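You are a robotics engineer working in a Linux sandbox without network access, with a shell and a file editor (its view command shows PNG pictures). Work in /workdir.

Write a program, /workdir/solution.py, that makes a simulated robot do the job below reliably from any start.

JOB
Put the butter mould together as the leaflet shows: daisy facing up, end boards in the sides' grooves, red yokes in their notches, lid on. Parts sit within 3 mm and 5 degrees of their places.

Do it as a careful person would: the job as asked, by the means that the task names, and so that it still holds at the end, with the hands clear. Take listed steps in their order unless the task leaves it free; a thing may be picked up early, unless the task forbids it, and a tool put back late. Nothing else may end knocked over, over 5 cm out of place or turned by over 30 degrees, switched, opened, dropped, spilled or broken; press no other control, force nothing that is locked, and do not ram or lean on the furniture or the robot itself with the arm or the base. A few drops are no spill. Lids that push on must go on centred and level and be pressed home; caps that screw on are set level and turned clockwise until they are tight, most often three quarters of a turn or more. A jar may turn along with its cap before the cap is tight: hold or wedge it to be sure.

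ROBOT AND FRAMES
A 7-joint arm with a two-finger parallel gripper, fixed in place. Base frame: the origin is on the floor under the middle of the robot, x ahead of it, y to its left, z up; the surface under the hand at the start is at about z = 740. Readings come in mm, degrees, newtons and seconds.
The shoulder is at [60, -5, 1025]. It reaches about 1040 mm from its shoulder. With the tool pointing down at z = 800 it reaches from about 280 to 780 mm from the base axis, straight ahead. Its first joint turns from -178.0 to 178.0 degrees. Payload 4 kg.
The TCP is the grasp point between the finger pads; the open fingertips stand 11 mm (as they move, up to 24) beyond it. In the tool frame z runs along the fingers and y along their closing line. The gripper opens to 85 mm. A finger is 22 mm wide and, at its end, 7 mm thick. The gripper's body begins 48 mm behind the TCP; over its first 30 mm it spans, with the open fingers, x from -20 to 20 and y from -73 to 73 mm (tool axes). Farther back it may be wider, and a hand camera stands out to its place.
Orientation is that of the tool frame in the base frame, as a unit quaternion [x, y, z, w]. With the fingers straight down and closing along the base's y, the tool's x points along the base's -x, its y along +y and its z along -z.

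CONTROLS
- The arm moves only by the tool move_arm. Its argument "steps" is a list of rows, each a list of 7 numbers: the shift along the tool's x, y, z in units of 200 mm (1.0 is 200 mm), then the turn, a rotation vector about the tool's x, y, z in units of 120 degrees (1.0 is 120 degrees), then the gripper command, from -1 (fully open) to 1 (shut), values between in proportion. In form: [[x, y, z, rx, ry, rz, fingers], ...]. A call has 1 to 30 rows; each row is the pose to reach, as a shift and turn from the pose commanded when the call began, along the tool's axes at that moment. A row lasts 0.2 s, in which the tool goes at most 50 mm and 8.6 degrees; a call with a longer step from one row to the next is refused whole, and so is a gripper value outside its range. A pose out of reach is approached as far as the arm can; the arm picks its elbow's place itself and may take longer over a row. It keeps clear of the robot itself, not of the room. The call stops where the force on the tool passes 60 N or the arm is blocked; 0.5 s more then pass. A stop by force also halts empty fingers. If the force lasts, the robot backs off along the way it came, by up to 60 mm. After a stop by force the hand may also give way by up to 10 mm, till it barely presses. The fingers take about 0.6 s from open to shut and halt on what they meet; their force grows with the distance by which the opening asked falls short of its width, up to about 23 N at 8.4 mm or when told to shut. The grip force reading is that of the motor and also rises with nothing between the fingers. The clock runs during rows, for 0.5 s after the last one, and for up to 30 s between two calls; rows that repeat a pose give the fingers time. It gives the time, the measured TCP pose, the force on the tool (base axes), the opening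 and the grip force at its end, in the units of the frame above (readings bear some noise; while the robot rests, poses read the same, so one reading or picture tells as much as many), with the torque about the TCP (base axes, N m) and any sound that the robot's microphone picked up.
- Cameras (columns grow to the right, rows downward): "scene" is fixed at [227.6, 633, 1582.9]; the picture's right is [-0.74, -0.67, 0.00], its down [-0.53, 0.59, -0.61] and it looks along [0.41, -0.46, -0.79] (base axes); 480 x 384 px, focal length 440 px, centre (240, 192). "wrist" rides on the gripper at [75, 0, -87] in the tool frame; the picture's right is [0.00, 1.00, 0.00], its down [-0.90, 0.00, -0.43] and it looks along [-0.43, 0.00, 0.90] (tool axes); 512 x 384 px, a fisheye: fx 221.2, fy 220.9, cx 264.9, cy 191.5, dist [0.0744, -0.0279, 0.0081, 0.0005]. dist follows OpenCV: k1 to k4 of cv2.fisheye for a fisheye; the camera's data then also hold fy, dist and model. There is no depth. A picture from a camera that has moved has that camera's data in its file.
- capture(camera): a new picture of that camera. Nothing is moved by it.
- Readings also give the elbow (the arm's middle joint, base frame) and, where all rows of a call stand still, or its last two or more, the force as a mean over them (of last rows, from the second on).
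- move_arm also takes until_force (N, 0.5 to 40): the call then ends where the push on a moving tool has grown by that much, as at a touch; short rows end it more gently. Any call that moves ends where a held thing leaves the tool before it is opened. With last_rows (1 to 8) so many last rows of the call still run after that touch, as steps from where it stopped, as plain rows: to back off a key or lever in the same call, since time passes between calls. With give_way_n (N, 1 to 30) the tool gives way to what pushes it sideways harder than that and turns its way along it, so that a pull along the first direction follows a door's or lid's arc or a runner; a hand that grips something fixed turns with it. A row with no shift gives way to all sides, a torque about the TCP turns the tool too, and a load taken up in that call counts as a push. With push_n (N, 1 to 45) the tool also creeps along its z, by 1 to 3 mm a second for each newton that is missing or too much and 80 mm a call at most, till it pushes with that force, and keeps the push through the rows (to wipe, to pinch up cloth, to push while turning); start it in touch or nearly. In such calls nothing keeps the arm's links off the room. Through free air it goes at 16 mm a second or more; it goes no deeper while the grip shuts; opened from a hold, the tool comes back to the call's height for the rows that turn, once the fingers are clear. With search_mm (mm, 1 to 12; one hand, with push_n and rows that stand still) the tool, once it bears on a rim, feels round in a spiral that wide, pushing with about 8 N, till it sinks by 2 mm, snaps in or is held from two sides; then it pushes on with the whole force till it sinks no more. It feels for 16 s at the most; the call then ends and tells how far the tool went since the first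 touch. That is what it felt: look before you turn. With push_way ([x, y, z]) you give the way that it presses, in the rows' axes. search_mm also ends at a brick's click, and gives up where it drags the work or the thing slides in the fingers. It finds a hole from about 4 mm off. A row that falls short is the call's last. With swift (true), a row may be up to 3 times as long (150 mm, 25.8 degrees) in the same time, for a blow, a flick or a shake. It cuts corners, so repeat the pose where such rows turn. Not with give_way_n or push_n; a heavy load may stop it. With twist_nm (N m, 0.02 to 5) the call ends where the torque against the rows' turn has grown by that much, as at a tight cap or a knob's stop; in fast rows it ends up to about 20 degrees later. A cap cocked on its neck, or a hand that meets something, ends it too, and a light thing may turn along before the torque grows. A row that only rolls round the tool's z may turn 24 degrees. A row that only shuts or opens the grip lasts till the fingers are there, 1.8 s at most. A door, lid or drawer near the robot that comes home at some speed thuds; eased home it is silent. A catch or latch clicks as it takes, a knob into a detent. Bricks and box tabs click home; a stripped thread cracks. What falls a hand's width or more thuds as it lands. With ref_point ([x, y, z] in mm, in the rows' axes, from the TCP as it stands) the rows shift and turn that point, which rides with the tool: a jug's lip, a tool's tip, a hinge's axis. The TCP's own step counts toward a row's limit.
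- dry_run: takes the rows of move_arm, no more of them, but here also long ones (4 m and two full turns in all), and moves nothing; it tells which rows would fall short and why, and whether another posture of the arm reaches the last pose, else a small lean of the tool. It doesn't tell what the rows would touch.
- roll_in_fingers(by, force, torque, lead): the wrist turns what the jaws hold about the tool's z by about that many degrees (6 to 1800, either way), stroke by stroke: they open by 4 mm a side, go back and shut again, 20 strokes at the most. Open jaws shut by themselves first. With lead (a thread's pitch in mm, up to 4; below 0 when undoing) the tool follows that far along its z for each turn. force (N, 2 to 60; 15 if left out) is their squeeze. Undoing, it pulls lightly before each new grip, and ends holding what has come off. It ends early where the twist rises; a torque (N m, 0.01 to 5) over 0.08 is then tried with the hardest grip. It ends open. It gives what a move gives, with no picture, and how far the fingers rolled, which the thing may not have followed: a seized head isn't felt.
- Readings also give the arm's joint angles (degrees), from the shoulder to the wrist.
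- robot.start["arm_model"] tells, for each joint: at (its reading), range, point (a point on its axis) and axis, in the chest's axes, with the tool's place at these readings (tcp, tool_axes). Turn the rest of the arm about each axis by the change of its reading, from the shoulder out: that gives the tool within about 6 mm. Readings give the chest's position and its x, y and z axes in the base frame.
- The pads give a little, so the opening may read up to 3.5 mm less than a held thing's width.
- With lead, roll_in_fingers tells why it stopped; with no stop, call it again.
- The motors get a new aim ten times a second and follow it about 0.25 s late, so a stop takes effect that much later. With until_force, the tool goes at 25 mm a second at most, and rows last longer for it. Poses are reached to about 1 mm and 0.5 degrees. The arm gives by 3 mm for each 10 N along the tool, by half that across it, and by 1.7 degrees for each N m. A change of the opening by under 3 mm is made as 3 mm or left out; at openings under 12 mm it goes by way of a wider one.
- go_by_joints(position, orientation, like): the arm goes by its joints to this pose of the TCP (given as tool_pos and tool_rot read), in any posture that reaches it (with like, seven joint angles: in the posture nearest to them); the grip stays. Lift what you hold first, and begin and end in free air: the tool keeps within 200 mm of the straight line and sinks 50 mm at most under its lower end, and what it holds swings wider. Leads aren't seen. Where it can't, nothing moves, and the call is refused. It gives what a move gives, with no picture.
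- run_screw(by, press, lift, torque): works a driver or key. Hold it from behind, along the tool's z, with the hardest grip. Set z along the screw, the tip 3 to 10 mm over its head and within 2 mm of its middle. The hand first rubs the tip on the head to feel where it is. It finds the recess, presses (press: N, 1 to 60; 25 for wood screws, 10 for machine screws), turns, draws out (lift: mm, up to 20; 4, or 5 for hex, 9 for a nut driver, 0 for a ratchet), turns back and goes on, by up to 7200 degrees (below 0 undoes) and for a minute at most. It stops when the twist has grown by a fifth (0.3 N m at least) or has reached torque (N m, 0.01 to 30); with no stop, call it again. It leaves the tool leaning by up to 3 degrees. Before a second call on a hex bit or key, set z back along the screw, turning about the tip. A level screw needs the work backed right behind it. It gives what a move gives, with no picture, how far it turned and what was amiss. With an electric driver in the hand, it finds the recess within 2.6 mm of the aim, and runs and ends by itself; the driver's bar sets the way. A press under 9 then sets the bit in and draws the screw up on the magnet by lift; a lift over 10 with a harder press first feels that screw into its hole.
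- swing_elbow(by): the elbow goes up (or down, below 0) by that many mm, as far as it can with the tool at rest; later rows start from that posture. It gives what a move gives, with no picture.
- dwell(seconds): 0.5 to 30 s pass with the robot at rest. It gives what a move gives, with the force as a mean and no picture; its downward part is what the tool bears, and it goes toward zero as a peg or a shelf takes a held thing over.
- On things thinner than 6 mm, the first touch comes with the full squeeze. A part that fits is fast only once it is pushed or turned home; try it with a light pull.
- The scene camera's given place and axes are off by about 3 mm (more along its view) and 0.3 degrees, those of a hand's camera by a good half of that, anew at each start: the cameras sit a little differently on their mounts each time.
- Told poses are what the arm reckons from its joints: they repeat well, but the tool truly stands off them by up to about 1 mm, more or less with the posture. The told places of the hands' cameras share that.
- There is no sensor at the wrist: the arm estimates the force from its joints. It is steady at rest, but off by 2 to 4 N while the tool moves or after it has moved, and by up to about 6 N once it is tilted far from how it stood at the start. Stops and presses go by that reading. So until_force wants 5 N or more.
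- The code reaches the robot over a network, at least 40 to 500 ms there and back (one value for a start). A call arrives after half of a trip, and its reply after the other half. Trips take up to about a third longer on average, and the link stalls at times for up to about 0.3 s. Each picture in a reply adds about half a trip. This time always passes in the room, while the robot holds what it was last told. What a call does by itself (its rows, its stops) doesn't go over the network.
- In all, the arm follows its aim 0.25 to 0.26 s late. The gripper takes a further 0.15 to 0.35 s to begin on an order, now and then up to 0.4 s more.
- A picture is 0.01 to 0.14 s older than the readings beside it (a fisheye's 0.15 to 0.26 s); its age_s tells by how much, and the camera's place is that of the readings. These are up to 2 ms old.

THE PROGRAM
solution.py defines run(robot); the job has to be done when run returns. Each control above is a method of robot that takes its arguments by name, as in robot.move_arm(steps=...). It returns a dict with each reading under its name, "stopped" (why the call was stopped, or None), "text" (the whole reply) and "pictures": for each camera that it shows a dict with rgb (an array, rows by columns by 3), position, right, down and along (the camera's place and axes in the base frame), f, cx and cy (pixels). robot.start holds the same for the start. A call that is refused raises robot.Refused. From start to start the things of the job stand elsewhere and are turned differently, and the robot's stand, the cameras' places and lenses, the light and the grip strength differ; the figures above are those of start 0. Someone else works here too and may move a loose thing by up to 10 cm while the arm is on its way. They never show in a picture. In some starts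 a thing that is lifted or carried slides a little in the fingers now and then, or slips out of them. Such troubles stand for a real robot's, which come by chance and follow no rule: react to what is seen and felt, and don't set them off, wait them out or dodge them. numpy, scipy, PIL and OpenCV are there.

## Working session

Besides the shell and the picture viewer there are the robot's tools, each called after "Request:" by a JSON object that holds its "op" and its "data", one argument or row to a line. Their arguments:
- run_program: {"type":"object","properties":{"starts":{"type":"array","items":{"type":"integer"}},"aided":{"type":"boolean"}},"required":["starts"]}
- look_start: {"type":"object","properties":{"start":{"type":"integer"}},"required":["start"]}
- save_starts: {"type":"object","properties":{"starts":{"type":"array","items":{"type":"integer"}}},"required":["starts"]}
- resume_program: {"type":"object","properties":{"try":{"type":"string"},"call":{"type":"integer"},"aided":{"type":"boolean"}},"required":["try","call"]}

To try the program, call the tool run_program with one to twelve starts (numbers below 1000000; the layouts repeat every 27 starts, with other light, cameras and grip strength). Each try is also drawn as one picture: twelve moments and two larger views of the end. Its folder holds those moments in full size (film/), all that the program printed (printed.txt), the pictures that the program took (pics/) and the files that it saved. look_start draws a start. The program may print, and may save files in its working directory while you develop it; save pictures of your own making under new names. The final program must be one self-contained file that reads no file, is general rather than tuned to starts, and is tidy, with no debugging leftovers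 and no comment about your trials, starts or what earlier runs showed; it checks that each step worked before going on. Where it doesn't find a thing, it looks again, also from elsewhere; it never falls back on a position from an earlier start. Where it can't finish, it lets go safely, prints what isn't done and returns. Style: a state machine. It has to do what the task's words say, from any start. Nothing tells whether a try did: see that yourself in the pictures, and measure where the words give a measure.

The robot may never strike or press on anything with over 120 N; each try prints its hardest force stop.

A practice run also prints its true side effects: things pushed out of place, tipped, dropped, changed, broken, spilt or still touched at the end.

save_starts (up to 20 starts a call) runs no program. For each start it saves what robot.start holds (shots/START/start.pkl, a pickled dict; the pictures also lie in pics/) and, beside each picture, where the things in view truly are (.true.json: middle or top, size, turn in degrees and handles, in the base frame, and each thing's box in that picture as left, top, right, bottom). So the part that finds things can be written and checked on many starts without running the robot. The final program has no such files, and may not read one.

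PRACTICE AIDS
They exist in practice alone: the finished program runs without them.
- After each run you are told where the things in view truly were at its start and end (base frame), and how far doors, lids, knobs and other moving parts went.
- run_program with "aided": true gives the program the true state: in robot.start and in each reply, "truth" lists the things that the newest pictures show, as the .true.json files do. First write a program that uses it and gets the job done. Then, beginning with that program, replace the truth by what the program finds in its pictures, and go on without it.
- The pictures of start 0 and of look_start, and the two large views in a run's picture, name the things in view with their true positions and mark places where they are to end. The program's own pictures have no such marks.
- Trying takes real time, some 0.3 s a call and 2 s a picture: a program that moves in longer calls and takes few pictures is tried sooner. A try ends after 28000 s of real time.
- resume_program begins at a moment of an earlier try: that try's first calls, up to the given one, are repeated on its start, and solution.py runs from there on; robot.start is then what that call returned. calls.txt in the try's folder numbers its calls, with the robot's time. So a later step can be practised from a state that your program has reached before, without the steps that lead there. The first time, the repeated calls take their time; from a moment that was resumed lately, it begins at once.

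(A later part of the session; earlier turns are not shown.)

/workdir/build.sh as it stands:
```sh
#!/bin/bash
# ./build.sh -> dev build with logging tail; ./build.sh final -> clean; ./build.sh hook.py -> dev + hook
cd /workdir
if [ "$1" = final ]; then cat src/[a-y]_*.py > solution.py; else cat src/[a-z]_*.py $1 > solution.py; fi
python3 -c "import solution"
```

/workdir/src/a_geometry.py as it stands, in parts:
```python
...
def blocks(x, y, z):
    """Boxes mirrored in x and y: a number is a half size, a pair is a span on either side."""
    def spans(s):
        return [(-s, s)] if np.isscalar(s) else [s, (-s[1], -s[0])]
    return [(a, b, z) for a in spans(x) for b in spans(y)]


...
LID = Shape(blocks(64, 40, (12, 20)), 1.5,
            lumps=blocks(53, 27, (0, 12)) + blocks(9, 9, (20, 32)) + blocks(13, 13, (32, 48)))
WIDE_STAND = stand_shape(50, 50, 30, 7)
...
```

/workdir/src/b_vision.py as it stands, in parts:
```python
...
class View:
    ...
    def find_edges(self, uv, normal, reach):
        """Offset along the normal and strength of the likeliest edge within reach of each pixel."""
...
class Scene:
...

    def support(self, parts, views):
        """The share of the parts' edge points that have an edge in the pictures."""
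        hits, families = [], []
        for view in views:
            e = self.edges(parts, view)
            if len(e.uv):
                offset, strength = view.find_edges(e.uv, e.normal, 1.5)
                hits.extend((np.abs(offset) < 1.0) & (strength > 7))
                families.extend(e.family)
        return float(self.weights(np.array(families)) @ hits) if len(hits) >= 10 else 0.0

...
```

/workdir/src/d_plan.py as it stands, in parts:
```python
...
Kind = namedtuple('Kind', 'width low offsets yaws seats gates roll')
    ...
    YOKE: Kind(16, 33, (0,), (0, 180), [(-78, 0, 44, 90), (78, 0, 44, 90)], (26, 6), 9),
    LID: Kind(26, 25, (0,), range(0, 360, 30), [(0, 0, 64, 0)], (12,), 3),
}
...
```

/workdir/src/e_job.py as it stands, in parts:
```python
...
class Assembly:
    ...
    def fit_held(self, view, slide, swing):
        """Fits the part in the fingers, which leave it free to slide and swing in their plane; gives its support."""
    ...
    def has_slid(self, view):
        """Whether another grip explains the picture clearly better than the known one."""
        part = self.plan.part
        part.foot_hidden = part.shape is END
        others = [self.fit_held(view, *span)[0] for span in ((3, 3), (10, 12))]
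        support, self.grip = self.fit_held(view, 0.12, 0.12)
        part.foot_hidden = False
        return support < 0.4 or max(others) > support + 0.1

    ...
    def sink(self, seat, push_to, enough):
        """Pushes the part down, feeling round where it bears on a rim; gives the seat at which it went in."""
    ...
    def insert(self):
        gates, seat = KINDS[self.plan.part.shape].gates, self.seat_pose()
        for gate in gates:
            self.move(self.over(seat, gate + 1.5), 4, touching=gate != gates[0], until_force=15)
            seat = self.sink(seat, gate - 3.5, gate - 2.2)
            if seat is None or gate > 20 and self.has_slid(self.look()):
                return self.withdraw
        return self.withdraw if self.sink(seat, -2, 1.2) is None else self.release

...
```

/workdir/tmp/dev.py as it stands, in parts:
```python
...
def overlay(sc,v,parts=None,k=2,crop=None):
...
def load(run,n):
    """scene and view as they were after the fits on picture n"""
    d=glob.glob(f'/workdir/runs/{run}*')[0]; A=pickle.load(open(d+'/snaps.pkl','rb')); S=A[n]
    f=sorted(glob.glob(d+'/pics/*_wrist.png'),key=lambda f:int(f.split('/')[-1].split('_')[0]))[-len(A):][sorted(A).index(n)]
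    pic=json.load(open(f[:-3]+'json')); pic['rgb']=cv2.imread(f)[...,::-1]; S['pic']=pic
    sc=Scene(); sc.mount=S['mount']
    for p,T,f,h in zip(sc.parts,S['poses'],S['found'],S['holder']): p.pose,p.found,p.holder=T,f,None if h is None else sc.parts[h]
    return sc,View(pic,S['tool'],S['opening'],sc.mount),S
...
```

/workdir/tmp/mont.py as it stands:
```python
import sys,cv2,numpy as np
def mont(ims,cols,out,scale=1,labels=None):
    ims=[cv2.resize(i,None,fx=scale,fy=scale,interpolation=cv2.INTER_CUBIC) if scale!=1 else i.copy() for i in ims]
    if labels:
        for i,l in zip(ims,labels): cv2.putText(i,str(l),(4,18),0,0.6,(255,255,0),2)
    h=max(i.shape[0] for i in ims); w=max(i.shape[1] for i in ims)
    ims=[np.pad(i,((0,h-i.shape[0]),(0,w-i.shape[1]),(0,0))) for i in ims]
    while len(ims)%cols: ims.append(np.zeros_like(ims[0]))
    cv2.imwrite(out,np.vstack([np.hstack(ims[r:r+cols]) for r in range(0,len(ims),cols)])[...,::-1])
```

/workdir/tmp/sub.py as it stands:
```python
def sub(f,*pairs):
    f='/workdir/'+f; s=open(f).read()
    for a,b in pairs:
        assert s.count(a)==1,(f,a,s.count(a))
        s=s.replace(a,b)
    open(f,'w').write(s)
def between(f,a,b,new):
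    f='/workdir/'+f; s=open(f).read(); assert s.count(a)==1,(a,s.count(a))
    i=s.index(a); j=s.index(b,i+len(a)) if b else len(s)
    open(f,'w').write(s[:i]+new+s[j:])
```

Request:
{"op": "run_program", "data": {
  "starts": [1,0],
  "aided": true
}}

```text
start 1: the program ran to its end; ended at 369 s after 208 calls; force stops 0; side effects: mould lid is still touched; picture: runs/012_start1/film.png
truly, at the start (base frame, mm): mould base middle [429.0, 203.0, 756.0], turned -44.0 degrees; daisy plate middle [438.0, -18.0, 747.0], turned 61.0 degrees; grooved side middle [635.0, 395.0, 776.0], turned -69.0 degrees; end board middle [669.0, 18.0, 771.0], turned -57.0 degrees; locking yoke middle [453.0, 401.0, 761.0], turned -111.0 degrees; grooved side middle [691.0, 416.0, 776.0], turned -69.0 degrees; end board middle [715.0, 48.0, 771.0], turned -57.0 degrees; locking yoke middle [558.0, 444.0, 761.0], turned -94.0 degrees; mould lid middle [678.0, -167.0, 764.0], turned 173.0 degrees; narrow drying stand middle [692.0, 33.0, 748.0], turned -57.0 degrees
truly, at the end (base frame, mm): mould base middle [430.0, 203.0, 756.0], turned -44.0 degrees; daisy plate middle [430.0, 204.0, 771.0], turned -44.0 degrees; grooved side middle [406.0, 179.0, 786.0], turned -44.0 degrees; end board middle [473.0, 164.0, 789.0], turned 46.0 degrees; locking yoke middle [373.0, 258.0, 805.0], turned -134.0 degrees; grooved side middle [454.0, 228.0, 786.0], turned 136.0 degrees; end board middle [389.0, 245.0, 789.0], turned 46.0 degrees; locking yoke middle [486.0, 149.0, 805.0], turned -135.0 degrees; mould lid middle [678.0, -168.0, 764.0], turned 173.0 degrees; narrow drying stand middle [692.0, 33.0, 748.0], turned -57.0 degrees; leaflet middle [921.0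, 108.0, 873.0], turned -103.0 degrees
pick: the lid is not between the fingers

start 0: the program ran to its end; ended at 200 s after 116 calls; force stops 0; side effects: mould end0 is still touched; picture: runs/012_start0/film.png
truly, at the start (base frame, mm): mould base middle [676.0, 174.0, 756.0], turned -180.0 degrees; daisy plate middle [409.0, 216.0, 747.0], turned -127.0 degrees; grooved side middle [657.0, 442.0, 776.0], turned -81.0 degrees; end board middle [710.0, 46.0, 771.0], turned -125.0 degrees; locking yoke middle [557.0, 411.0, 761.0], turned 85.0 degrees; grooved side middle [716.0, 452.0, 776.0], turned -81.0 degrees; end board middle [755.0, 14.0, 771.0], turned -125.0 degrees; locking yoke middle [398.0, 346.0, 761.0], turned 57.0 degrees; mould lid middle [446.0, -46.0, 764.0], turned 143.0 degrees; narrow drying stand middle [733.0, 30.0, 748.0], turned -125.0 degrees
truly, at the end (base frame, mm): mould base middle [676.0, 174.0, 756.0], turned -180.0 degrees; daisy plate middle [677.0, 175.0, 771.0], turned -180.0 degrees; grooved side middle [676.0, 141.0, 786.0], turned 0.0 degrees; end board middle [619.0, 174.0, 857.0], turned -90.0 degrees; locking yoke middle [557.0, 411.0, 761.0], turned 85.0 degrees; grooved side middle [677.0, 208.0, 786.0], turned -180.0 degrees; end board middle [755.0, 14.0, 771.0], turned -125.0 degrees; locking yoke middle [398.0, 346.0, 761.0], turned 57.0 degrees; mould lid middle [446.0, -46.0, 764.0], turned 143.0 degrees; narrow drying stand middle [733.0, 30.0, 748.0], turned -125.0 degrees; wide drying stand middle [687.0, 447.0, 748.0], turned -81.0 degrees; leaflet middle [928.0, 273.0, 873.0], turned -93.0 degrees
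gauge: the end board does not go in
```

```bash
cd /workdir && ./lg 012_start1 39 | grep -v 'held 3\|held 10\|STATE [cpair]' ; tail -4 runs/012_start1/log.txt; echo; ./lg 012_start0 78 104
```

```text
 41 rest side 1 1.0 [635.3 394.2 746.3] -69.02
 47 held 0.12 0.67 [ 0.1 -0.2 -0. -0. 0. -0.1] ERR [ 0.9 0.3 -0.2] tilt 0 est 0.1
 47 sight False [ 0.4 -0.7 29.8 0. 0.1 0.2]
 47 STATE gauge cpu 21
 48 held 20 0.77 [-0.2 -0.3 -1.2 -0. 0.1 -0.2] ERR [-0.1 -0.3 1. ] tilt 0 est 0.1
 50 held 0.12 0.79 [-0.2 0.1 -1.1 -0. -0.1 -0.2] ERR [ 0.5 -0.1 0.9] tilt 0 est 0.2
 50 rest base 2 0.86 [429.6 202.9 740.1] 135.97
 50 sight True [ 0.8 -0.4 29.8 -0.2 -0.1 0.2]
 53 held 0.12 0.89 [-0.2 -0.3 -1.1 -0. -0. -0.1] ERR [0.6 0.3 0.1] tilt 0 est 0.1
 53 rest base 2 0.91 [430. 203. 740.2] 135.99
 53 sight True [-0. -1.1 11.9 -0.2 -0. -0.4]
 55 SINK 4.5 [ 0. -0.] at 4.8 F [-0.6, -0.6, -1.2]
 56 SINK -2 [ 0. -0.] at 0.6 F [-1.8, -1.1, 5.0]
 60 rest base 2 0.78 [429.8 202.7 740.1] 136.02
 60 MISFIT side [0.6 0.6] [ 0. 0.5 0.3 -0. -0.1 -0. ] ERR [0.7 0. 0.5] tilt 0 est 0.1
 60 PLAN side [691.5 416.6 776.4] (0, -34, 16, 0) cost 5.6 lean 24 x 5 open 28 roll 2.11 0.0 j7 90 -119
 64 rest side 1 0.71 [691.7 416. 746.5] -68.95
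 71 held 0.12 0.74 [-0.1 0.1 0. -0. -0. -0. ] ERR [-0.7 0.3 0.9] tilt 0 est 0.3
 71 rest base 3 0.85 [429.5 203.1 740.2] 136.03
 71 sight True [-0.9 0.8 29.7 0.3 -0.2 0.2]
 74 held 0.12 0.77 [-0.1 0.1 0. -0. -0. -0. ] ERR [-0.1 0.5 0.1] tilt 0 est 0.1
 74 rest base 3 0.92 [429.3 203. 740.1] 136.13
 74 sight True [ 0.1 -1.4 12. 0. 0.1 -0.4]
 76 SINK 4.5 [ 0. -0.] at 4.76 F [-1.9, -0.6, -2.0]
 77 SINK -2 [ 0. -0.] at 0.36 F [-0.4, -1.6, 4.2]
 81 rest base 3 0.89 [429.6 202.8 739.9] 136.02
 81 MISFIT side [0.8 0.6] [-0.4 -0.3 0.3 -0.2 0.2 0.2] ERR [0.4 0.2 0.1] tilt 0 est 0.2
 81 PLAN end board [715.5 47.4 771.6] (58, 0, 24, 90) cost 0.0 lean 0 x 0 open 24 roll 0.0 0.0 j7 -62 9
 84 rest end board 1 0.92 [714.7 47.9 746. ] 122.16
 90 held 0.12 0.8 [-0. 0.1 -0. 0. -0. 0. ] ERR [0.5 0.1 0. ] tilt 0 est 0.1
 90 rest base 4 0.84 [430.1 203.3 740.2] 136.0
 90 sight True [ 1. 0.1 66.3 0.2 -0.1 0.4]
 93 held 0.12 0.83 [ 0. 0. -0. 0. -0. -0.] ERR [-0.3 0.3 -0.8] tilt 0 est 0.1
 93 rest base 4 0.83 [430.1 203.3 740.2] 136.02
 93 sight True [ 0.4 0.4 55.6 0.1 -0. -0.1]
 95 SINK 48.5 [0. 0.] at 48.57 F [-0.6, -0.6, -0.1]
 96 held 0.12 0.64 [ 0. -0. -0. 0.1 -0. -0. ] ERR [0. 0.7 0.2] tilt 0 est 0.2
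 98 SINK 10.5 [0. 0.] at 10.17 F [-1.1, -0.3, -0.1]
 99 SINK -2 [0. 0.] at -0.33 F [-0.5, -1.9, 5.1]
103 rest base 4 0.83 [429.8 203.1 740. ] 135.9
103 MISFIT end board [0.7 0.2] [ 0.1 -0.5 0.1 -0. 0.3 -0.2] ERR [ 0.4 0.1 -0.5] tilt 0 est 0.1
103 PLAN end board [669.1 17.7 771.7] (-58, 0, 24, 90) cost 0.0 lean 0 x 0 open 24 roll 0.0 0.0 j7 -59 24
106 rest end board 1 0.96 [668.6 18.3 746. ] 122.61
112 held 0.12 0.3 [ 0. 0.1 0. -0. 0. 0. ] ERR [-0. -0.1 10.2] tilt 1 est 0.1
112 sight False [-0.1 0.1 66.7 0.1 0.1 -0.2]
112 STATE gauge cpu 26
114 held 20 1.0 [ 1.3 0.1 8.3 0. -1.2 -0. ] ERR [-0.1 -0. 1. ] tilt 1 est 1.2
116 held 0.12 0.46 [ 1.3 0.1 8.3 0.1 -1.2 -0. ] ERR [-0. 0. 5.4] tilt 0 est 0.2
116 sight False [ 0.6 -0.6 66.9 -0.2 0.1 0.4]
116 STATE gauge cpu 27
118 held 20 1.0 [ 0.9 0.3 12.2 0.1 -1.2 -0. ] ERR [-0.6 -0.1 0.7] tilt 0 est 0.1
120 held 0.12 0.65 [ 1.1 0.3 11.6 0.1 -1.3 -0. ] ERR [-0.4 0. 1.5] tilt 0 est 0.0
120 sight False [ 0.3 -0.6 67. -0.1 0.1 -0. ]
120 STATE gauge cpu 27
122 held 20 1.0 [ 0.7 -0.1 12.3 0.1 -1.3 -0.1] ERR [-0.1 -0.1 1.3] tilt 0 est 0.1
124 held 0.12 0.72 [ 0.8 -0.3 12.3 0.1 -1.3 -0.2] ERR [-0.1 -0.2 1.1] tilt 0 est 0.1
124 rest base 5 0.85 [429.8 203.2 740.3] 135.99
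124 sight True [ 0.1 -0.1 66.2 -0.1 0. -0.1]
127 held 0.12 0.55 [ 0.7 -0.3 12.2 0.1 -1.3 -0.2] ERR [-0.2 -0.7 0.9] tilt 0 est 0.1
127 sight False [-0.7 0.1 56.1 -0.1 0. -0.1]
127 STATE withdraw cpu 28
128 STATE gauge cpu 28
130 held 20 1.0 [ 0.8 -0.1 12.5 0.2 -1.1 -0.2] ERR [0.2 0.1 0.6] tilt 0 est 0.1
132 held 0.12 0.7 [ 0.8 -0.2 12.5 0.2 -1.1 -0.2] ERR [-0.2 -0.3 0.6] tilt 0 est 0.1
132 rest base 5 0.85 [429.9 203.4 740.1] 136.0
132 sight True [ 0.1 -0.1 67. 0. 0.1 -0.1]
135 held 0.12 0.75 [ 0.9 -0. 12.6 0.1 -1.1 -0.2] ERR [-0.8 0.5 1.2] tilt 0 est 0.1
135 rest base 5 0.83 [429.9 203.5 740.3] 135.98
135 sight True [-0.5 0.7 56.4 0.1 0.1 0. ]
137 SINK 48.5 [-0. 0.] at 48.33 F [-0.8, -0.6, 0.6]
138 held 0.12 0.72 [ 0.8 -0. 12.5 0.1 -1.1 -0.2] ERR [-0.3 -0.1 1.1] tilt 0 est 0.1
140 SINK 10.5 [-0. 0.] at 10.35 F [-0.2, -1.1, 0.8]
141 SINK -2 [-0. 0.] at 0.65 F [-2.6, -1.2, 7.5]
145 rest base 5 0.86 [429.8 203.2 740.2] 135.95
145 MISFIT end board [0.6 0.4] [ 0. 0.3 -0.3 -0. 0.2 -0.4] ERR [ 0.7 0.9 -0.5] tilt 0 est 0.0
145 PLAN yoke [558.4 444.2 761.2] (-78, 0, 44, 90) cost 0.0 lean 0 x 0 open 32 roll 0.0 0.0 j7 44 26
148 rest yoke 1 0.98 [558.8 444.2 739.7] 85.8
154 held 0.12 0.72 [-0. 0.2 -0. 0. 0. -0.2] ERR [ 0.1 -0.1 -0.2] tilt 1 est 0.1
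154 rest base 6 0.9 [429.8 203.1 740.5] 136.01
154 sight True [ 0.2 -0.7 42.1 0.2 -0. 0.4]
157 held 0.12 0.71 [-0.1 0. -0. 0. 0. -0.2] ERR [ 0.1 -0.9 -0.4] tilt 1 est 0.0
157 rest base 6 0.88 [429.8 203.2 740.3] 135.97
157 sight True [ 0.3 -0.2 30.2 0.1 -0.1 -0.1]
159 SINK 22.5 [0. 0.] at 22.3 F [-0.3, -0.6, -0.6]
160 held 0.12 0.75 [ 0. 0.2 0. 0.1 -0. -0.3] ERR [-0.5 -0.8 -0.3] tilt 1 est 0.2
160 STATE withdraw cpu 30
161 STATE gauge cpu 30
162 held 20 0.86 [-0.5 0.1 -0.6 0.1 -0.4 -0.1] ERR [-1. -0.5 0.1] tilt 1 est 0.4
164 held 0.12 0.83 [-0.4 0.2 -0.6 0.1 -0.4 -0.2] ERR [-0.6 -0.6 0.4] tilt 1 est 0.3
164 rest base 6 0.89 [429.9 203.2 740.2] 135.97
164 sight True [-0.5 0. 43.2 -0.2 -0. 0.6]
167 held 0.12 0.86 [-0.3 -0.1 -0.6 0.1 -0.4 -0.1] ERR [-0.3 -0.2 -0.2] tilt 1 est 0.4
167 rest base 6 0.87 [429.7 203.3 740.3] 135.94
167 sight True [ 0.6 -0.4 30.4 -0.3 0.2 0. ]
169 SINK 22.5 [ 0. -0.] at 22.44 F [-0.9, -0.2, -0.1]
170 held 0.12 0.85 [-0.3 0.1 -0.6 0.2 -0.4 -0.2] ERR [-0.8 0. -0.2] tilt 1 est 0.2
172 SINK 2.5 [ 0. -0.] at 2.53 F [-1.1, 0.0, -0.5]
173 SINK -2 [ 0. -0.] at -0.17 F [-1.9, 0.0, 3.7]
177 rest base 6 0.87 [429.8 203.1 740. ] 136.03
177 MISFIT yoke [0.3 0.3] [-0.1 -0.2 -0.1 -0. 0.1 -0.1] ERR [ 0.5 -0.1 0. ] tilt 0 est 0.2
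177 PLAN yoke [452.6 400.9 760.9] (78, 0, 44, 90) cost 0.0 lean 0 x 0 open 32 roll 0.0 0.0 j7 24 6
180 rest yoke 1 0.88 [452.5 400. 740.3] 69.27
186 held 0.12 0.6 [0. 0.1 0. 0. 0. 0. ] ERR [-0.8 -0.2 2.3] tilt 0 est 0.2
186 sight False [-0.2 -0. 43.3 -0.1 0.1 0. ]
186 STATE gauge cpu 33
187 held 20 0.82 [ 1.1 0.1 1.9 0. -0.8 -0.1] ERR [-0. -0.2 0.4] tilt 0 est 1.0
189 held 0.12 0.9 [ 1.1 0.3 1.9 0. -0.8 -0.1] ERR [-0. -0.9 0.4] tilt 1 est 0.1
189 rest base 7 0.74 [430. 203.3 740.7] 136.05
189 sight True [-0.4 0.1 42.7 -0.1 -0.2 0. ]
192 held 0.12 0.83 [ 1.1 0.2 1.9 0. -0.7 -0.1] ERR [-0. -0.2 0.9] tilt 1 est 0.1
192 rest base 7 0.77 [430. 203.1 740.5] 136.06
192 sight True [ 0.3 0.2 30.4 -0.1 -0.2 -0. ]
194 SINK 22.5 [-0. 0.] at 22.59 F [-1.0, -0.8, -0.6]
195 held 0.12 0.88 [ 1.2 0.3 2. -0. -0.7 -0.1] ERR [-0.5 -0.7 0.1] tilt 1 est 0.4
197 SINK 2.5 [-0. 0.] at 2.47 F [-1.5, -0.8, -0.4]
198 SINK -2 [-0. 0.] at 0.07 F [-1.0, -0.6, 4.8]
202 rest base 7 0.78 [430.2 203.2 740.4] 136.07
202 MISFIT yoke [0.7 0.1] [-0.2 0.5 -0. -0.1 0.1 0.1] ERR [ 0.5 -0.5 0.3] tilt 0 est 0.3
202 PLAN lid [ 678.9 -168.1 764.7] (0, 0, 64, 0) cost 0.0 lean 0 x 0 open 42 roll 0.0 0.0 j7 8 107
205 rest lid 1 0.98 [ 678.6 -167.7 740.4] -6.64
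208 PRINT pick: the lid is not between the fingers
206    . move 3 364.7 [678.0, -168.0, 818.2] F [-0.5, -1.7, 0.5] w 42.0 q [ -4  59  28  57 -25  70  22] 
207    . move 7 366.8 [678.0, -168.1, 789.4] F [0.2, 0.5, 0.5] w 42.0 q [ -4  61  28  59 -26  66  23] 
208    . move 1 368.6 [678.2, -168.0, 789.7] F [0.1, 0.7, 0.4] w 29.6 q [ -4  61  28  59 -26  66  23] 
208 PRINT pick: the lid is not between the fingers

 79 rest base 3 0.81 [675.9 174.8 739.6] 0.19
 79 MISFIT side [0.8 0.5] [-0.4 0.2 0.2 -0. 0.1 0.3] ERR [ 0.9 -0.7 -0.2] tilt 0 est 0.2
 79 STATE choose cpu 23
 79 PLAN end board [710.2 46.2 771.6] (-58, 0, 24, 90) cost 0.0 lean 0 x 0 open 24 roll 0.0 0.0 j7 51 72
 79 STATE pick cpu 23
 82 rest end board 1 1.0 [710.2 45.8 746.1] 55.27
 86 STATE carry cpu 24
 87 STATE align cpu 24
 88 held 3 0.83 [-2.4 -0.4 2.5 0.1 -2.7 -0.1] ERR [-2.3 0.6 -2.3] tilt 0 est 2.5
 88 held 10 0.94 [-3.2 -0.5 3.6 0.1 -3.6 -0.1] ERR [-3.3 0.7 -3.4] tilt 0 est 3.3
 88 held 0.12 0.74 [-0. 0. -0. 0. -0. 0.] ERR [0.5 0.2 0.3] tilt 0 est 0.2
 88 sight False [ 0.2 0.1 67.2 0.1 -0.2 -0. ]
 88 STATE gauge cpu 24
 90 held 3 1.0 [-0.3 -0.2 -0.2 0. -0.6 -0. ] ERR [-0. -0.2 0.8] tilt 0 est 0.6
 90 held 10 1.0 [-0.3 -0.2 -0.3 -0. -0.6 -0. ] ERR [-0. -0.2 0.8] tilt 0 est 0.6
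 90 held 20 1.0 [-0.3 -0.2 -0.2 0. -0.6 -0. ] ERR [-0.1 -0.2 0.7] tilt 0 est 0.6
 90 STATE carry cpu 24
 91 STATE align cpu 24
 92 held 3 0.82 [-1.9 -0.3 1.8 0.1 -2.4 -0. ] ERR [-1.3 -0. -1.9] tilt 0 est 1.7
 92 held 10 1.0 [-4.5 -0.6 5. 0.1 -5. -0.1] ERR [-4.1 0.3 -5.3] tilt 0 est 4.4
 92 held 0.12 0.84 [-0.3 -0. -0.2 0. -0.6 0. ] ERR [ 0.6 -0.3 0.2] tilt 0 est 0.1
 92 sight False [ 0.2 -0.5 67.1 0.1 -0.1 0. ]
 92 STATE gauge cpu 24
 94 held 3 1.0 [-0.5 -0. -0.1 0. -0.8 0. ] ERR [-0. 0. -0.2] tilt 0 est 0.1
 94 held 10 1.0 [-0.5 -0. -0.1 0.1 -0.7 0. ] ERR [-0. 0. -0.2] tilt 0 est 0.1
 94 held 20 1.0 [-0.4 -0. -0.2 0. -0.7 0. ] ERR [ 0. 0. -0.1] tilt 0 est 0.1
 94 STATE carry cpu 24
 95 STATE align cpu 25
 96 held 3 0.85 [ 0.7 -0.2 -1.1 0. 0.1 -0. ] ERR [1.6 0.2 1.7] tilt 0 est 0.7
 96 held 10 1.0 [-4.1 -0.7 3.8 0.1 -2. -0.2] ERR [-3.5 0.7 -3.3] tilt 0 est 1.4
 96 held 0.12 0.87 [-0.4 -0.3 -0.1 0.1 -0.7 -0. ] ERR [0.4 0.3 0.7] tilt 0 est 0.1
 96 sight False [-0. 0.1 67.6 0.1 0. 0.1]
 96 STATE gauge cpu 25
 98 held 3 1.0 [-0.4 -0.2 0. 0.1 -0.7 -0. ] ERR [-0.2 0.1 -0.2] tilt 0 est 0.1
 98 held 10 1.0 [-0.4 -0.2 -0. 0.1 -0.7 -0. ] ERR [-0.2 0.1 -0.2] tilt 0 est 0.1
 98 held 20 1.0 [-0.3 -0.2 -0. 0.1 -0.7 -0. ] ERR [-0.2 0.1 -0.2] tilt 0 est 0.1
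 98 STATE carry cpu 25
 99 STATE align cpu 25
100 held 3 0.81 [-2.4 -0.5 2.4 0.2 -2.7 -0.1] ERR [-2. 0.4 -2.1] tilt 0 est 2.1
100 held 10 1.0 [-4. -0.7 4.4 0.1 -4.4 -0.1] ERR [-3.8 0.6 -4.3] tilt 0 est 3.8
100 held 0.12 0.84 [-0.3 -0.2 0. 0.1 -0.7 -0. ] ERR [0.3 0.1 0.4] tilt 0 est 0.1
100 sight False [-0.1 -0.1 67.3 0.1 0. 0.1]
100 STATE gauge cpu 25
102 held 3 1.0 [-0.3 -0.2 -0. 0.1 -0.7 -0. ] ERR [-0. 0.1 0.3] tilt 1 est 0.1
102 held 10 1.0 [-0.3 -0.2 0. 0.1 -0.7 -0. ] ERR [-0. 0.1 0.3] tilt 1 est 0.1
102 held 20 1.0 [-0.3 -0.2 -0. 0.1 -0.7 -0. ] ERR [0. 0.1 0.4] tilt 1 est 0.1
102 STATE carry cpu 25
103 STATE align cpu 25
104 held 3 0.82 [ 0. 0. -0.7 0.1 -0.4 0. ] ERR [0.5 0.3 1. ] tilt 1 est 0.3
104 held 10 1.0 [-5.3 -0.7 5.6 0.2 -5.7 -0.1] ERR [-5.4 1. -5.8] tilt 1 est 5.0
104 held 0.12 0.82 [-0.4 -0. -0. 0.1 -0.7 0. ] ERR [0. 0.3 0.3] tilt 1 est 0.1
104 sight False [-0.4 -0.9 67.3 -0.1 -0. 0. ]
104 STATE gauge cpu 26
```

```bash
cd /workdir/tmp && cat > raw.py <<'E'
from dev import *
k=float(sys.argv[1]); crop=[int(a) for a in sys.argv[2].split(',')]; ims=[]; L=[]
for a in sys.argv[3:]:
    run,ns=a.split(':')
    for n in ns.split(','):
        o=n.endswith('o'); n=int(n.rstrip('o'))
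        sc,v,S=load(run,n); L.append(n)
        ims.append(overlay(sc,v,None,k,crop) if o else cv2.resize(v.image.clip(0,255).astype(np.uint8)[crop[0]:crop[1],crop[2]:crop[3]],None,fx=k,fy=k,interpolation=cv2.INTER_CUBIC))
mont(ims,min(len(ims),max(1,int(1500//ims[0].shape[1]))),'/workdir/tmp/o.png',1,L)
E
python3 raw.py 3 100,320,230,300 012_start0:88,90,92 012_start1:90,96,114,127
```

```text
(no output)
```

View /workdir/tmp/o.png

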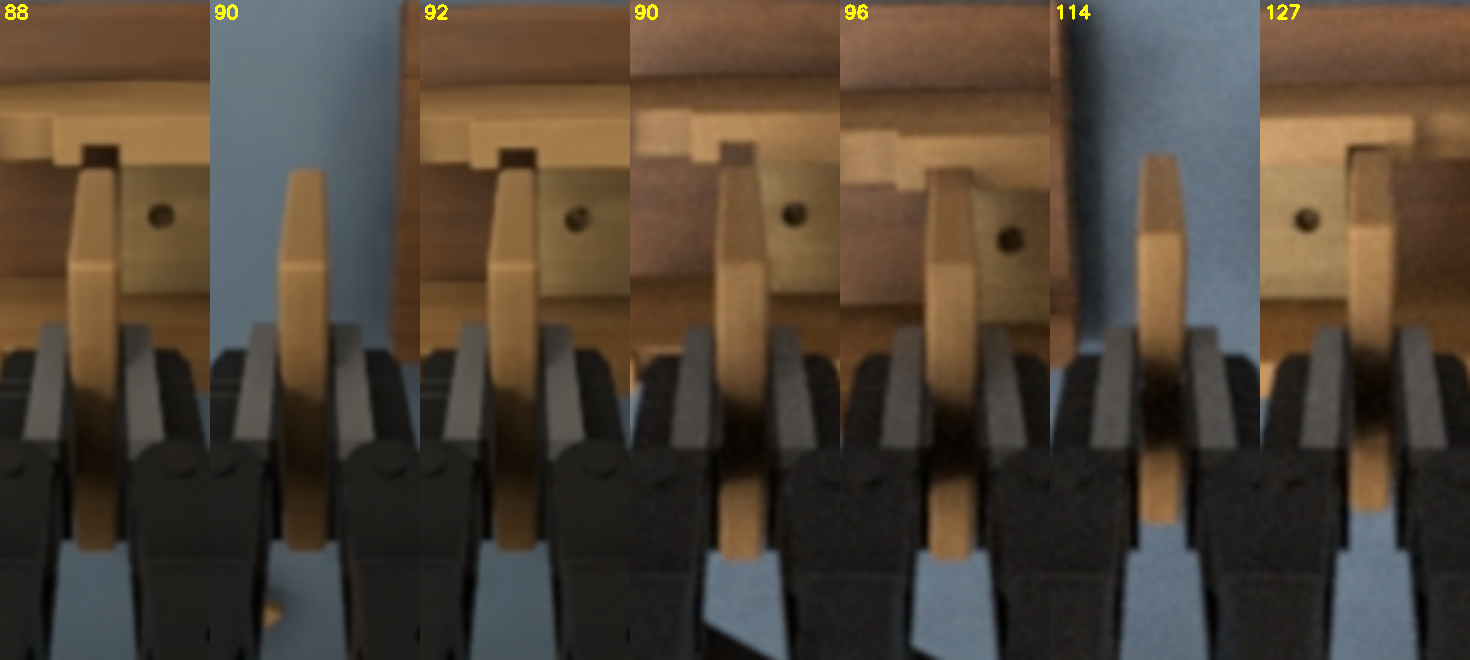

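```bash
cd /workdir/tmp && python3 - <<'E'
from sub import *
sub('src/b_vision.py',("def support(self, parts, views):","def support(self, parts, views, within=1.0):"),
("""view.find_edges(e.uv, e.normal, 1.5)
                hits.extend((np.abs(offset) < 1.0)""","""view.find_edges(e.uv, e.normal, within + 0.5)
                hits.extend((np.abs(offset) < within)"""))
sub('src/e_job.py',("""        support, self.grip = self.fit_held(view, 0.12, 0.12)
""","""        _, self.grip = self.fit_held(view, 0.12, 0.12)
        support = self.scene.support([part], [view], 1.5)
"""),("self.sink(seat, -2, 1.2)","self.sink(seat, -1.5, 2.5)"))
sub('src/d_plan.py',("Kind(26, 25","Kind(30, 25"))
sub('src/a_geometry.py',("blocks(13, 13, (32, 48))","blocks(15, 15, (32, 48))"))
E
../build.sh; python3 raw.py 2.5 60,330,120,400 012_start1:205,205o
```

```text
(no output)
```

View /workdir/tmp/o.png

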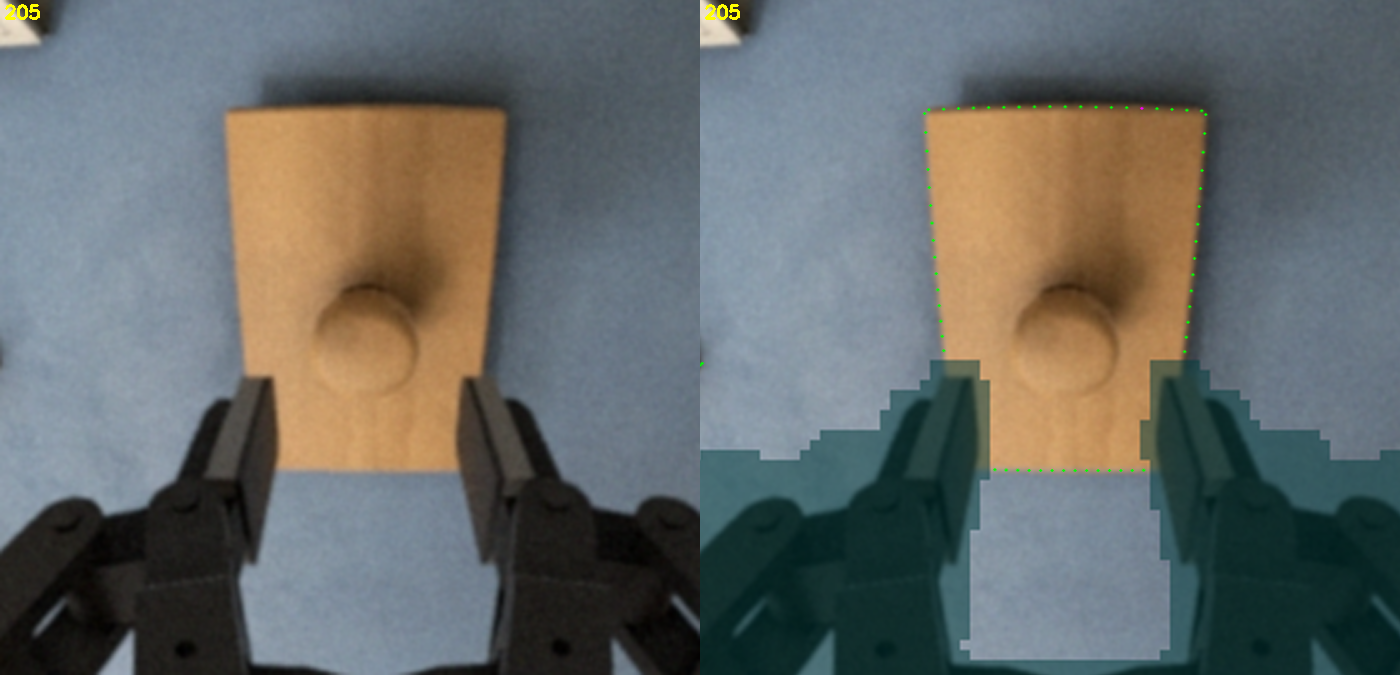

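Request:
{"op": "run_program", "data": {
  "starts": [0,2,3,4,5,6,7,8],
  "aided": true
}}

```text
start 0: the program ran to its end; ended at 377 s after 246 calls; force stops 0; side effects: none; picture: runs/013_start0/film.png
truly, at the start (base frame, mm): mould base middle [676.0, 174.0, 756.0], turned -180.0 degrees; daisy plate middle [409.0, 216.0, 747.0], turned -127.0 degrees; grooved side middle [657.0, 442.0, 776.0], turned -81.0 degrees; end board middle [710.0, 46.0, 771.0], turned -125.0 degrees; locking yoke middle [557.0, 411.0, 761.0], turned 85.0 degrees; grooved side middle [716.0, 452.0, 776.0], turned -81.0 degrees; end board middle [755.0, 14.0, 771.0], turned -125.0 degrees; locking yoke middle [398.0, 346.0, 761.0], turned 57.0 degrees; mould lid middle [446.0, -46.0, 764.0], turned 143.0 degrees; narrow drying stand middle [733.0, 30.0, 748.0], turned -125.0 degrees
truly, at the end (base frame, mm): mould base middle [676.0, 174.0, 756.0], turned -180.0 degrees; grooved side middle [677.0, 140.0, 786.0], turned 0.0 degrees; end board middle [619.0, 173.0, 789.0], turned 90.0 degrees; locking yoke middle [755.0, 174.0, 805.0], turned 91.0 degrees; grooved side middle [677.0, 208.0, 786.0], turned -180.0 degrees; locking yoke middle [599.0, 173.0, 805.0], turned 91.0 degrees; mould lid middle [678.0, 174.0, 828.0], turned -180.0 degrees; narrow drying stand middle [733.0, 30.0, 748.0], turned -125.0 degrees
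The butter mould is assembled.

start 2: the program ran to its end; ended at 395 s after 226 calls; force stops 0; side effects: none; picture: runs/013_start2/film.png
truly, at the start (base frame, mm): mould base middle [586.0, 168.0, 756.0], turned -156.0 degrees; daisy plate middle [500.0, -14.0, 747.0], turned -170.0 degrees; grooved side middle [630.0, 409.0, 776.0], turned -96.0 degrees; end board middle [632.0, -24.0, 771.0], turned -72.0 degrees; locking yoke middle [513.0, 312.0, 761.0], turned 159.0 degrees; grooved side middle [690.0, 402.0, 776.0], turned -96.0 degrees; end board middle [684.0, -7.0, 771.0], turned -72.0 degrees; locking yoke middle [358.0, 304.0, 761.0], turned -123.0 degrees; mould lid middle [780.0, -309.0, 764.0], turned 157.0 degrees; narrow drying stand middle [658.0, -16.0, 748.0], turned -72.0 degrees
truly, at the end (base frame, mm): mould base middle [586.0, 169.0, 756.0], turned -156.0 degrees; grooved side middle [599.0, 137.0, 786.0], turned 23.0 degrees; locking yoke middle [514.0, 137.0, 805.0], turned 113.0 degrees; grooved side middle [572.0, 200.0, 786.0], turned -157.0 degrees; end board middle [533.0, 146.0, 790.0], turned 113.0 degrees; locking yoke middle [657.0, 200.0, 805.0], turned 113.0 degrees; mould lid middle [586.0, 170.0, 828.0], turned -157.0 degrees; narrow drying stand middle [658.0, -16.0, 748.0], turned -72.0 degrees; leaflet middle [887.0, 146.0, 873.0], turned -79.0 degrees; wide drying stand middle [660.0, 406.0, 748.0], turned -96.0 degrees
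The butter mould is assembled.

start 3: the program ran to its end; ended at 378 s after 222 calls; force stops 0; side effects: none; picture: runs/013_start3/film.png
truly, at the start (base frame, mm): mould base middle [535.0, 98.0, 756.0], turned -92.0 degrees; daisy plate middle [726.0, 225.0, 747.0], turned -37.0 degrees; grooved side middle [624.0, 515.0, 776.0], turned -107.0 degrees; end board middle [681.0, -41.0, 771.0], turned -65.0 degrees; locking yoke middle [557.0, 321.0, 761.0], turned -15.0 degrees; grooved side middle [682.0, 498.0, 776.0], turned -107.0 degrees; end board middle [730.0, -18.0, 771.0], turned -65.0 degrees; locking yoke middle [440.0, 395.0, 761.0], turned 167.0 degrees; mould lid middle [645.0, -178.0, 764.0], turned 102.0 degrees; wide drying stand middle [653.0, 506.0, 748.0], turned -107.0 degrees
truly, at the end (base frame, mm): mould base middle [535.0, 98.0, 756.0], turned -92.0 degrees; grooved side middle [570.0, 97.0, 786.0], turned 88.0 degrees; locking yoke middle [533.0, 20.0, 805.0], turned -2.0 degrees; grooved side middle [502.0, 99.0, 786.0], turned -92.0 degrees; end board middle [534.0, 40.0, 789.0], turned -2.0 degrees; locking yoke middle [539.0, 176.0, 805.0], turned 178.0 degrees; mould lid middle [536.0, 98.0, 828.0], turned -92.0 degrees; narrow drying stand middle [705.0, -30.0, 748.0], turned -65.0 degrees
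The butter mould is assembled.

start 4: the program ran to its end; ended at 337 s after 191 calls; force stops 0; side effects: none; picture: runs/013_start4/film.png
truly, at the start (base frame, mm): mould base middle [551.0, 179.0, 756.0], turned 8.0 degrees; daisy plate middle [444.0, 10.0, 747.0], turned 2.0 degrees; grooved side middle [644.0, 478.0, 776.0], turned -99.0 degrees; end board middle [628.0, 32.0, 771.0], turned -109.0 degrees; locking yoke middle [548.0, 392.0, 761.0], turned 140.0 degrees; grooved side middle [703.0, 469.0, 776.0], turned -99.0 degrees; end board middle [680.0, 14.0, 771.0], turned -109.0 degrees; locking yoke middle [512.0, 307.0, 761.0], turned 19.0 degrees; mould lid middle [655.0, -277.0, 764.0], turned 85.0 degrees; narrow drying stand middle [654.0, 23.0, 748.0], turned -109.0 degrees
truly, at the end (base frame, mm): mould base middle [551.0, 179.0, 756.0], turned 8.0 degrees; grooved side middle [556.0, 145.0, 786.0], turned 8.0 degrees; locking yoke middle [474.0, 168.0, 805.0], turned -83.0 degrees; grooved side middle [547.0, 212.0, 786.0], turned -172.0 degrees; locking yoke middle [629.0, 190.0, 805.0], turned 97.0 degrees; mould lid middle [553.0, 179.0, 828.0], turned 7.0 degrees; narrow drying stand middle [654.0, 23.0, 748.0], turned -109.0 degrees
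The butter mould is assembled.

start 5: the program ran to its end; ended at 340 s after 210 calls; force stops 0; side effects: none; picture: runs/013_start5/film.png
truly, at the start (base frame, mm): mould base middle [572.0, 192.0, 756.0], turned 180.0 degrees; daisy plate middle [625.0, -9.0, 747.0], turned 62.0 degrees; grooved side middle [648.0, 417.0, 776.0], turned -91.0 degrees; end board middle [715.0, 32.0, 771.0], turned -95.0 degrees; locking yoke middle [384.0, 330.0, 761.0], turned 96.0 degrees; grooved side middle [708.0, 417.0, 776.0], turned -91.0 degrees; end board middle [770.0, 27.0, 771.0], turned -95.0 degrees; locking yoke middle [473.0, 317.0, 761.0], turned -134.0 degrees; mould lid middle [699.0, -166.0, 764.0], turned 119.0 degrees; narrow drying stand middle [743.0, 29.0, 748.0], turned -95.0 degrees
truly, at the end (base frame, mm): mould base middle [572.0, 192.0, 756.0], turned 180.0 degrees; grooved side middle [571.0, 158.0, 786.0], turned -1.0 degrees; locking yoke middle [493.0, 193.0, 805.0], turned 89.0 degrees; grooved side middle [572.0, 225.0, 786.0], turned 179.0 degrees; end board middle [514.0, 192.0, 789.0], turned -91.0 degrees; locking yoke middle [650.0, 191.0, 805.0], turned -91.0 degrees; mould lid middle [573.0, 191.0, 828.0], turned 179.0 degrees; narrow drying stand middle [743.0, 29.0, 748.0], turned -95.0 degrees
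The butter mould is assembled.

start 6: the program ran to its end; ended at 450 s after 203 calls; force stops 0; side effects: none; picture: runs/013_start6/film.png
truly, at the start (base frame, mm): mould base middle [615.0, 23.0, 756.0], turned -116.0 degrees; daisy plate middle [393.0, -132.0, 747.0], turned 142.0 degrees; grooved side middle [700.0, 315.0, 776.0], turned -99.0 degrees; end board middle [604.0, -159.0, 771.0], turned -118.0 degrees; locking yoke middle [436.0, 272.0, 761.0], turned 169.0 degrees; grooved side middle [759.0, 306.0, 776.0], turned -99.0 degrees; end board middle [653.0, -185.0, 771.0], turned -118.0 degrees; locking yoke middle [479.0, 134.0, 761.0], turned 69.0 degrees; mould lid middle [675.0, -334.0, 764.0], turned 101.0 degrees
truly, at the end (base frame, mm): mould base middle [615.0, 23.0, 756.0], turned -116.0 degrees; grooved side middle [646.0, 9.0, 786.0], turned 64.0 degrees; locking yoke middle [582.0, -47.0, 805.0], turned 155.0 degrees; grooved side middle [585.0, 38.0, 786.0], turned -116.0 degrees; end board middle [591.0, -29.0, 789.0], turned 155.0 degrees; locking yoke middle [649.0, 94.0, 805.0], turned -25.0 degrees; mould lid middle [615.0, 24.0, 828.0], turned -115.0 degrees; narrow drying stand middle [629.0, -172.0, 748.0], turned -118.0 degrees; wide drying stand middle [729.0, 310.0, 748.0], turned -99.0 degrees
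The butter mould is assembled.

start 7: the program ran to its end; ended at 85 s after 28 calls; force stops 0; side effects: none; picture: runs/013_start7/film.png
truly, at the start (base frame, mm): mould base middle [577.0, 205.0, 756.0], turned -76.0 degrees; daisy plate middle [430.0, -96.0, 747.0], turned -93.0 degrees; grooved side middle [636.0, 487.0, 776.0], turned -81.0 degrees; end board middle [629.0, 17.0, 771.0], turned -83.0 degrees; locking yoke middle [393.0, 245.0, 761.0], turned -138.0 degrees; grooved side middle [695.0, 496.0, 776.0], turned -81.0 degrees; end board middle [683.0, 24.0, 771.0], turned -83.0 degrees; locking yoke middle [472.0, 453.0, 761.0], turned -88.0 degrees; mould lid middle [695.0, -172.0, 764.0], turned 143.0 degrees; wide drying stand middle [666.0, 491.0, 748.0], turned -81.0 degrees
truly, at the end (base frame, mm): mould base middle [577.0, 205.0, 756.0], turned -76.0 degrees; daisy plate middle [509.0, -7.0, 747.0], turned -91.0 degrees; end board middle [629.0, 17.0, 771.0], turned -83.0 degrees; locking yoke middle [393.0, 245.0, 761.0], turned -138.0 degrees; grooved side middle [695.0, 496.0, 776.0], turned -81.0 degrees; end board middle [683.0, 24.0, 771.0], turned -83.0 degrees; locking yoke middle [472.0, 453.0, 761.0], turned -88.0 degrees; mould lid middle [695.0, -172.0, 764.0], turned 143.0 degrees; narrow drying stand middle [656.0, 20.0, 748.0], turned -83.0 degrees; leaflet middle [913.0, 234.0, 873.0], turned -85.0 degrees
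carry: the daisy plate is not between the fingers

start 8: the program ran to its end; ended at 396 s after 200 calls; force stops 0; side effects: none; picture: runs/013_start8/film.png
truly, at the start (base frame, mm): mould base middle [526.0, -24.0, 756.0], turned -88.0 degrees; daisy plate middle [585.0, -209.0, 747.0], turned 113.0 degrees; grooved side middle [732.0, 182.0, 776.0], turned -88.0 degrees; end board middle [716.0, -193.0, 771.0], turned -61.0 degrees; locking yoke middle [461.0, 133.0, 761.0], turned -12.0 degrees; grooved side middle [791.0, 184.0, 776.0], turned -88.0 degrees; end board middle [764.0, -166.0, 771.0], turned -61.0 degrees; locking yoke middle [583.0, 172.0, 761.0], turned 95.0 degrees; mould lid middle [753.0, -29.0, 764.0], turned 113.0 degrees
truly, at the end (base frame, mm): mould base middle [526.0, -24.0, 756.0], turned -88.0 degrees; grooved side middle [493.0, -25.0, 786.0], turned -88.0 degrees; locking yoke middle [524.0, 54.0, 805.0], turned 3.0 degrees; grooved side middle [561.0, -22.0, 786.0], turned 92.0 degrees; end board middle [526.0, 34.0, 790.0], turned 3.0 degrees; locking yoke middle [530.0, -101.0, 805.0], turned 3.0 degrees; mould lid middle [527.0, -23.0, 828.0], turned -88.0 degrees; wide drying stand middle [762.0, 183.0, 748.0], turned -89.0 degrees
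The butter mould is assembled.
```

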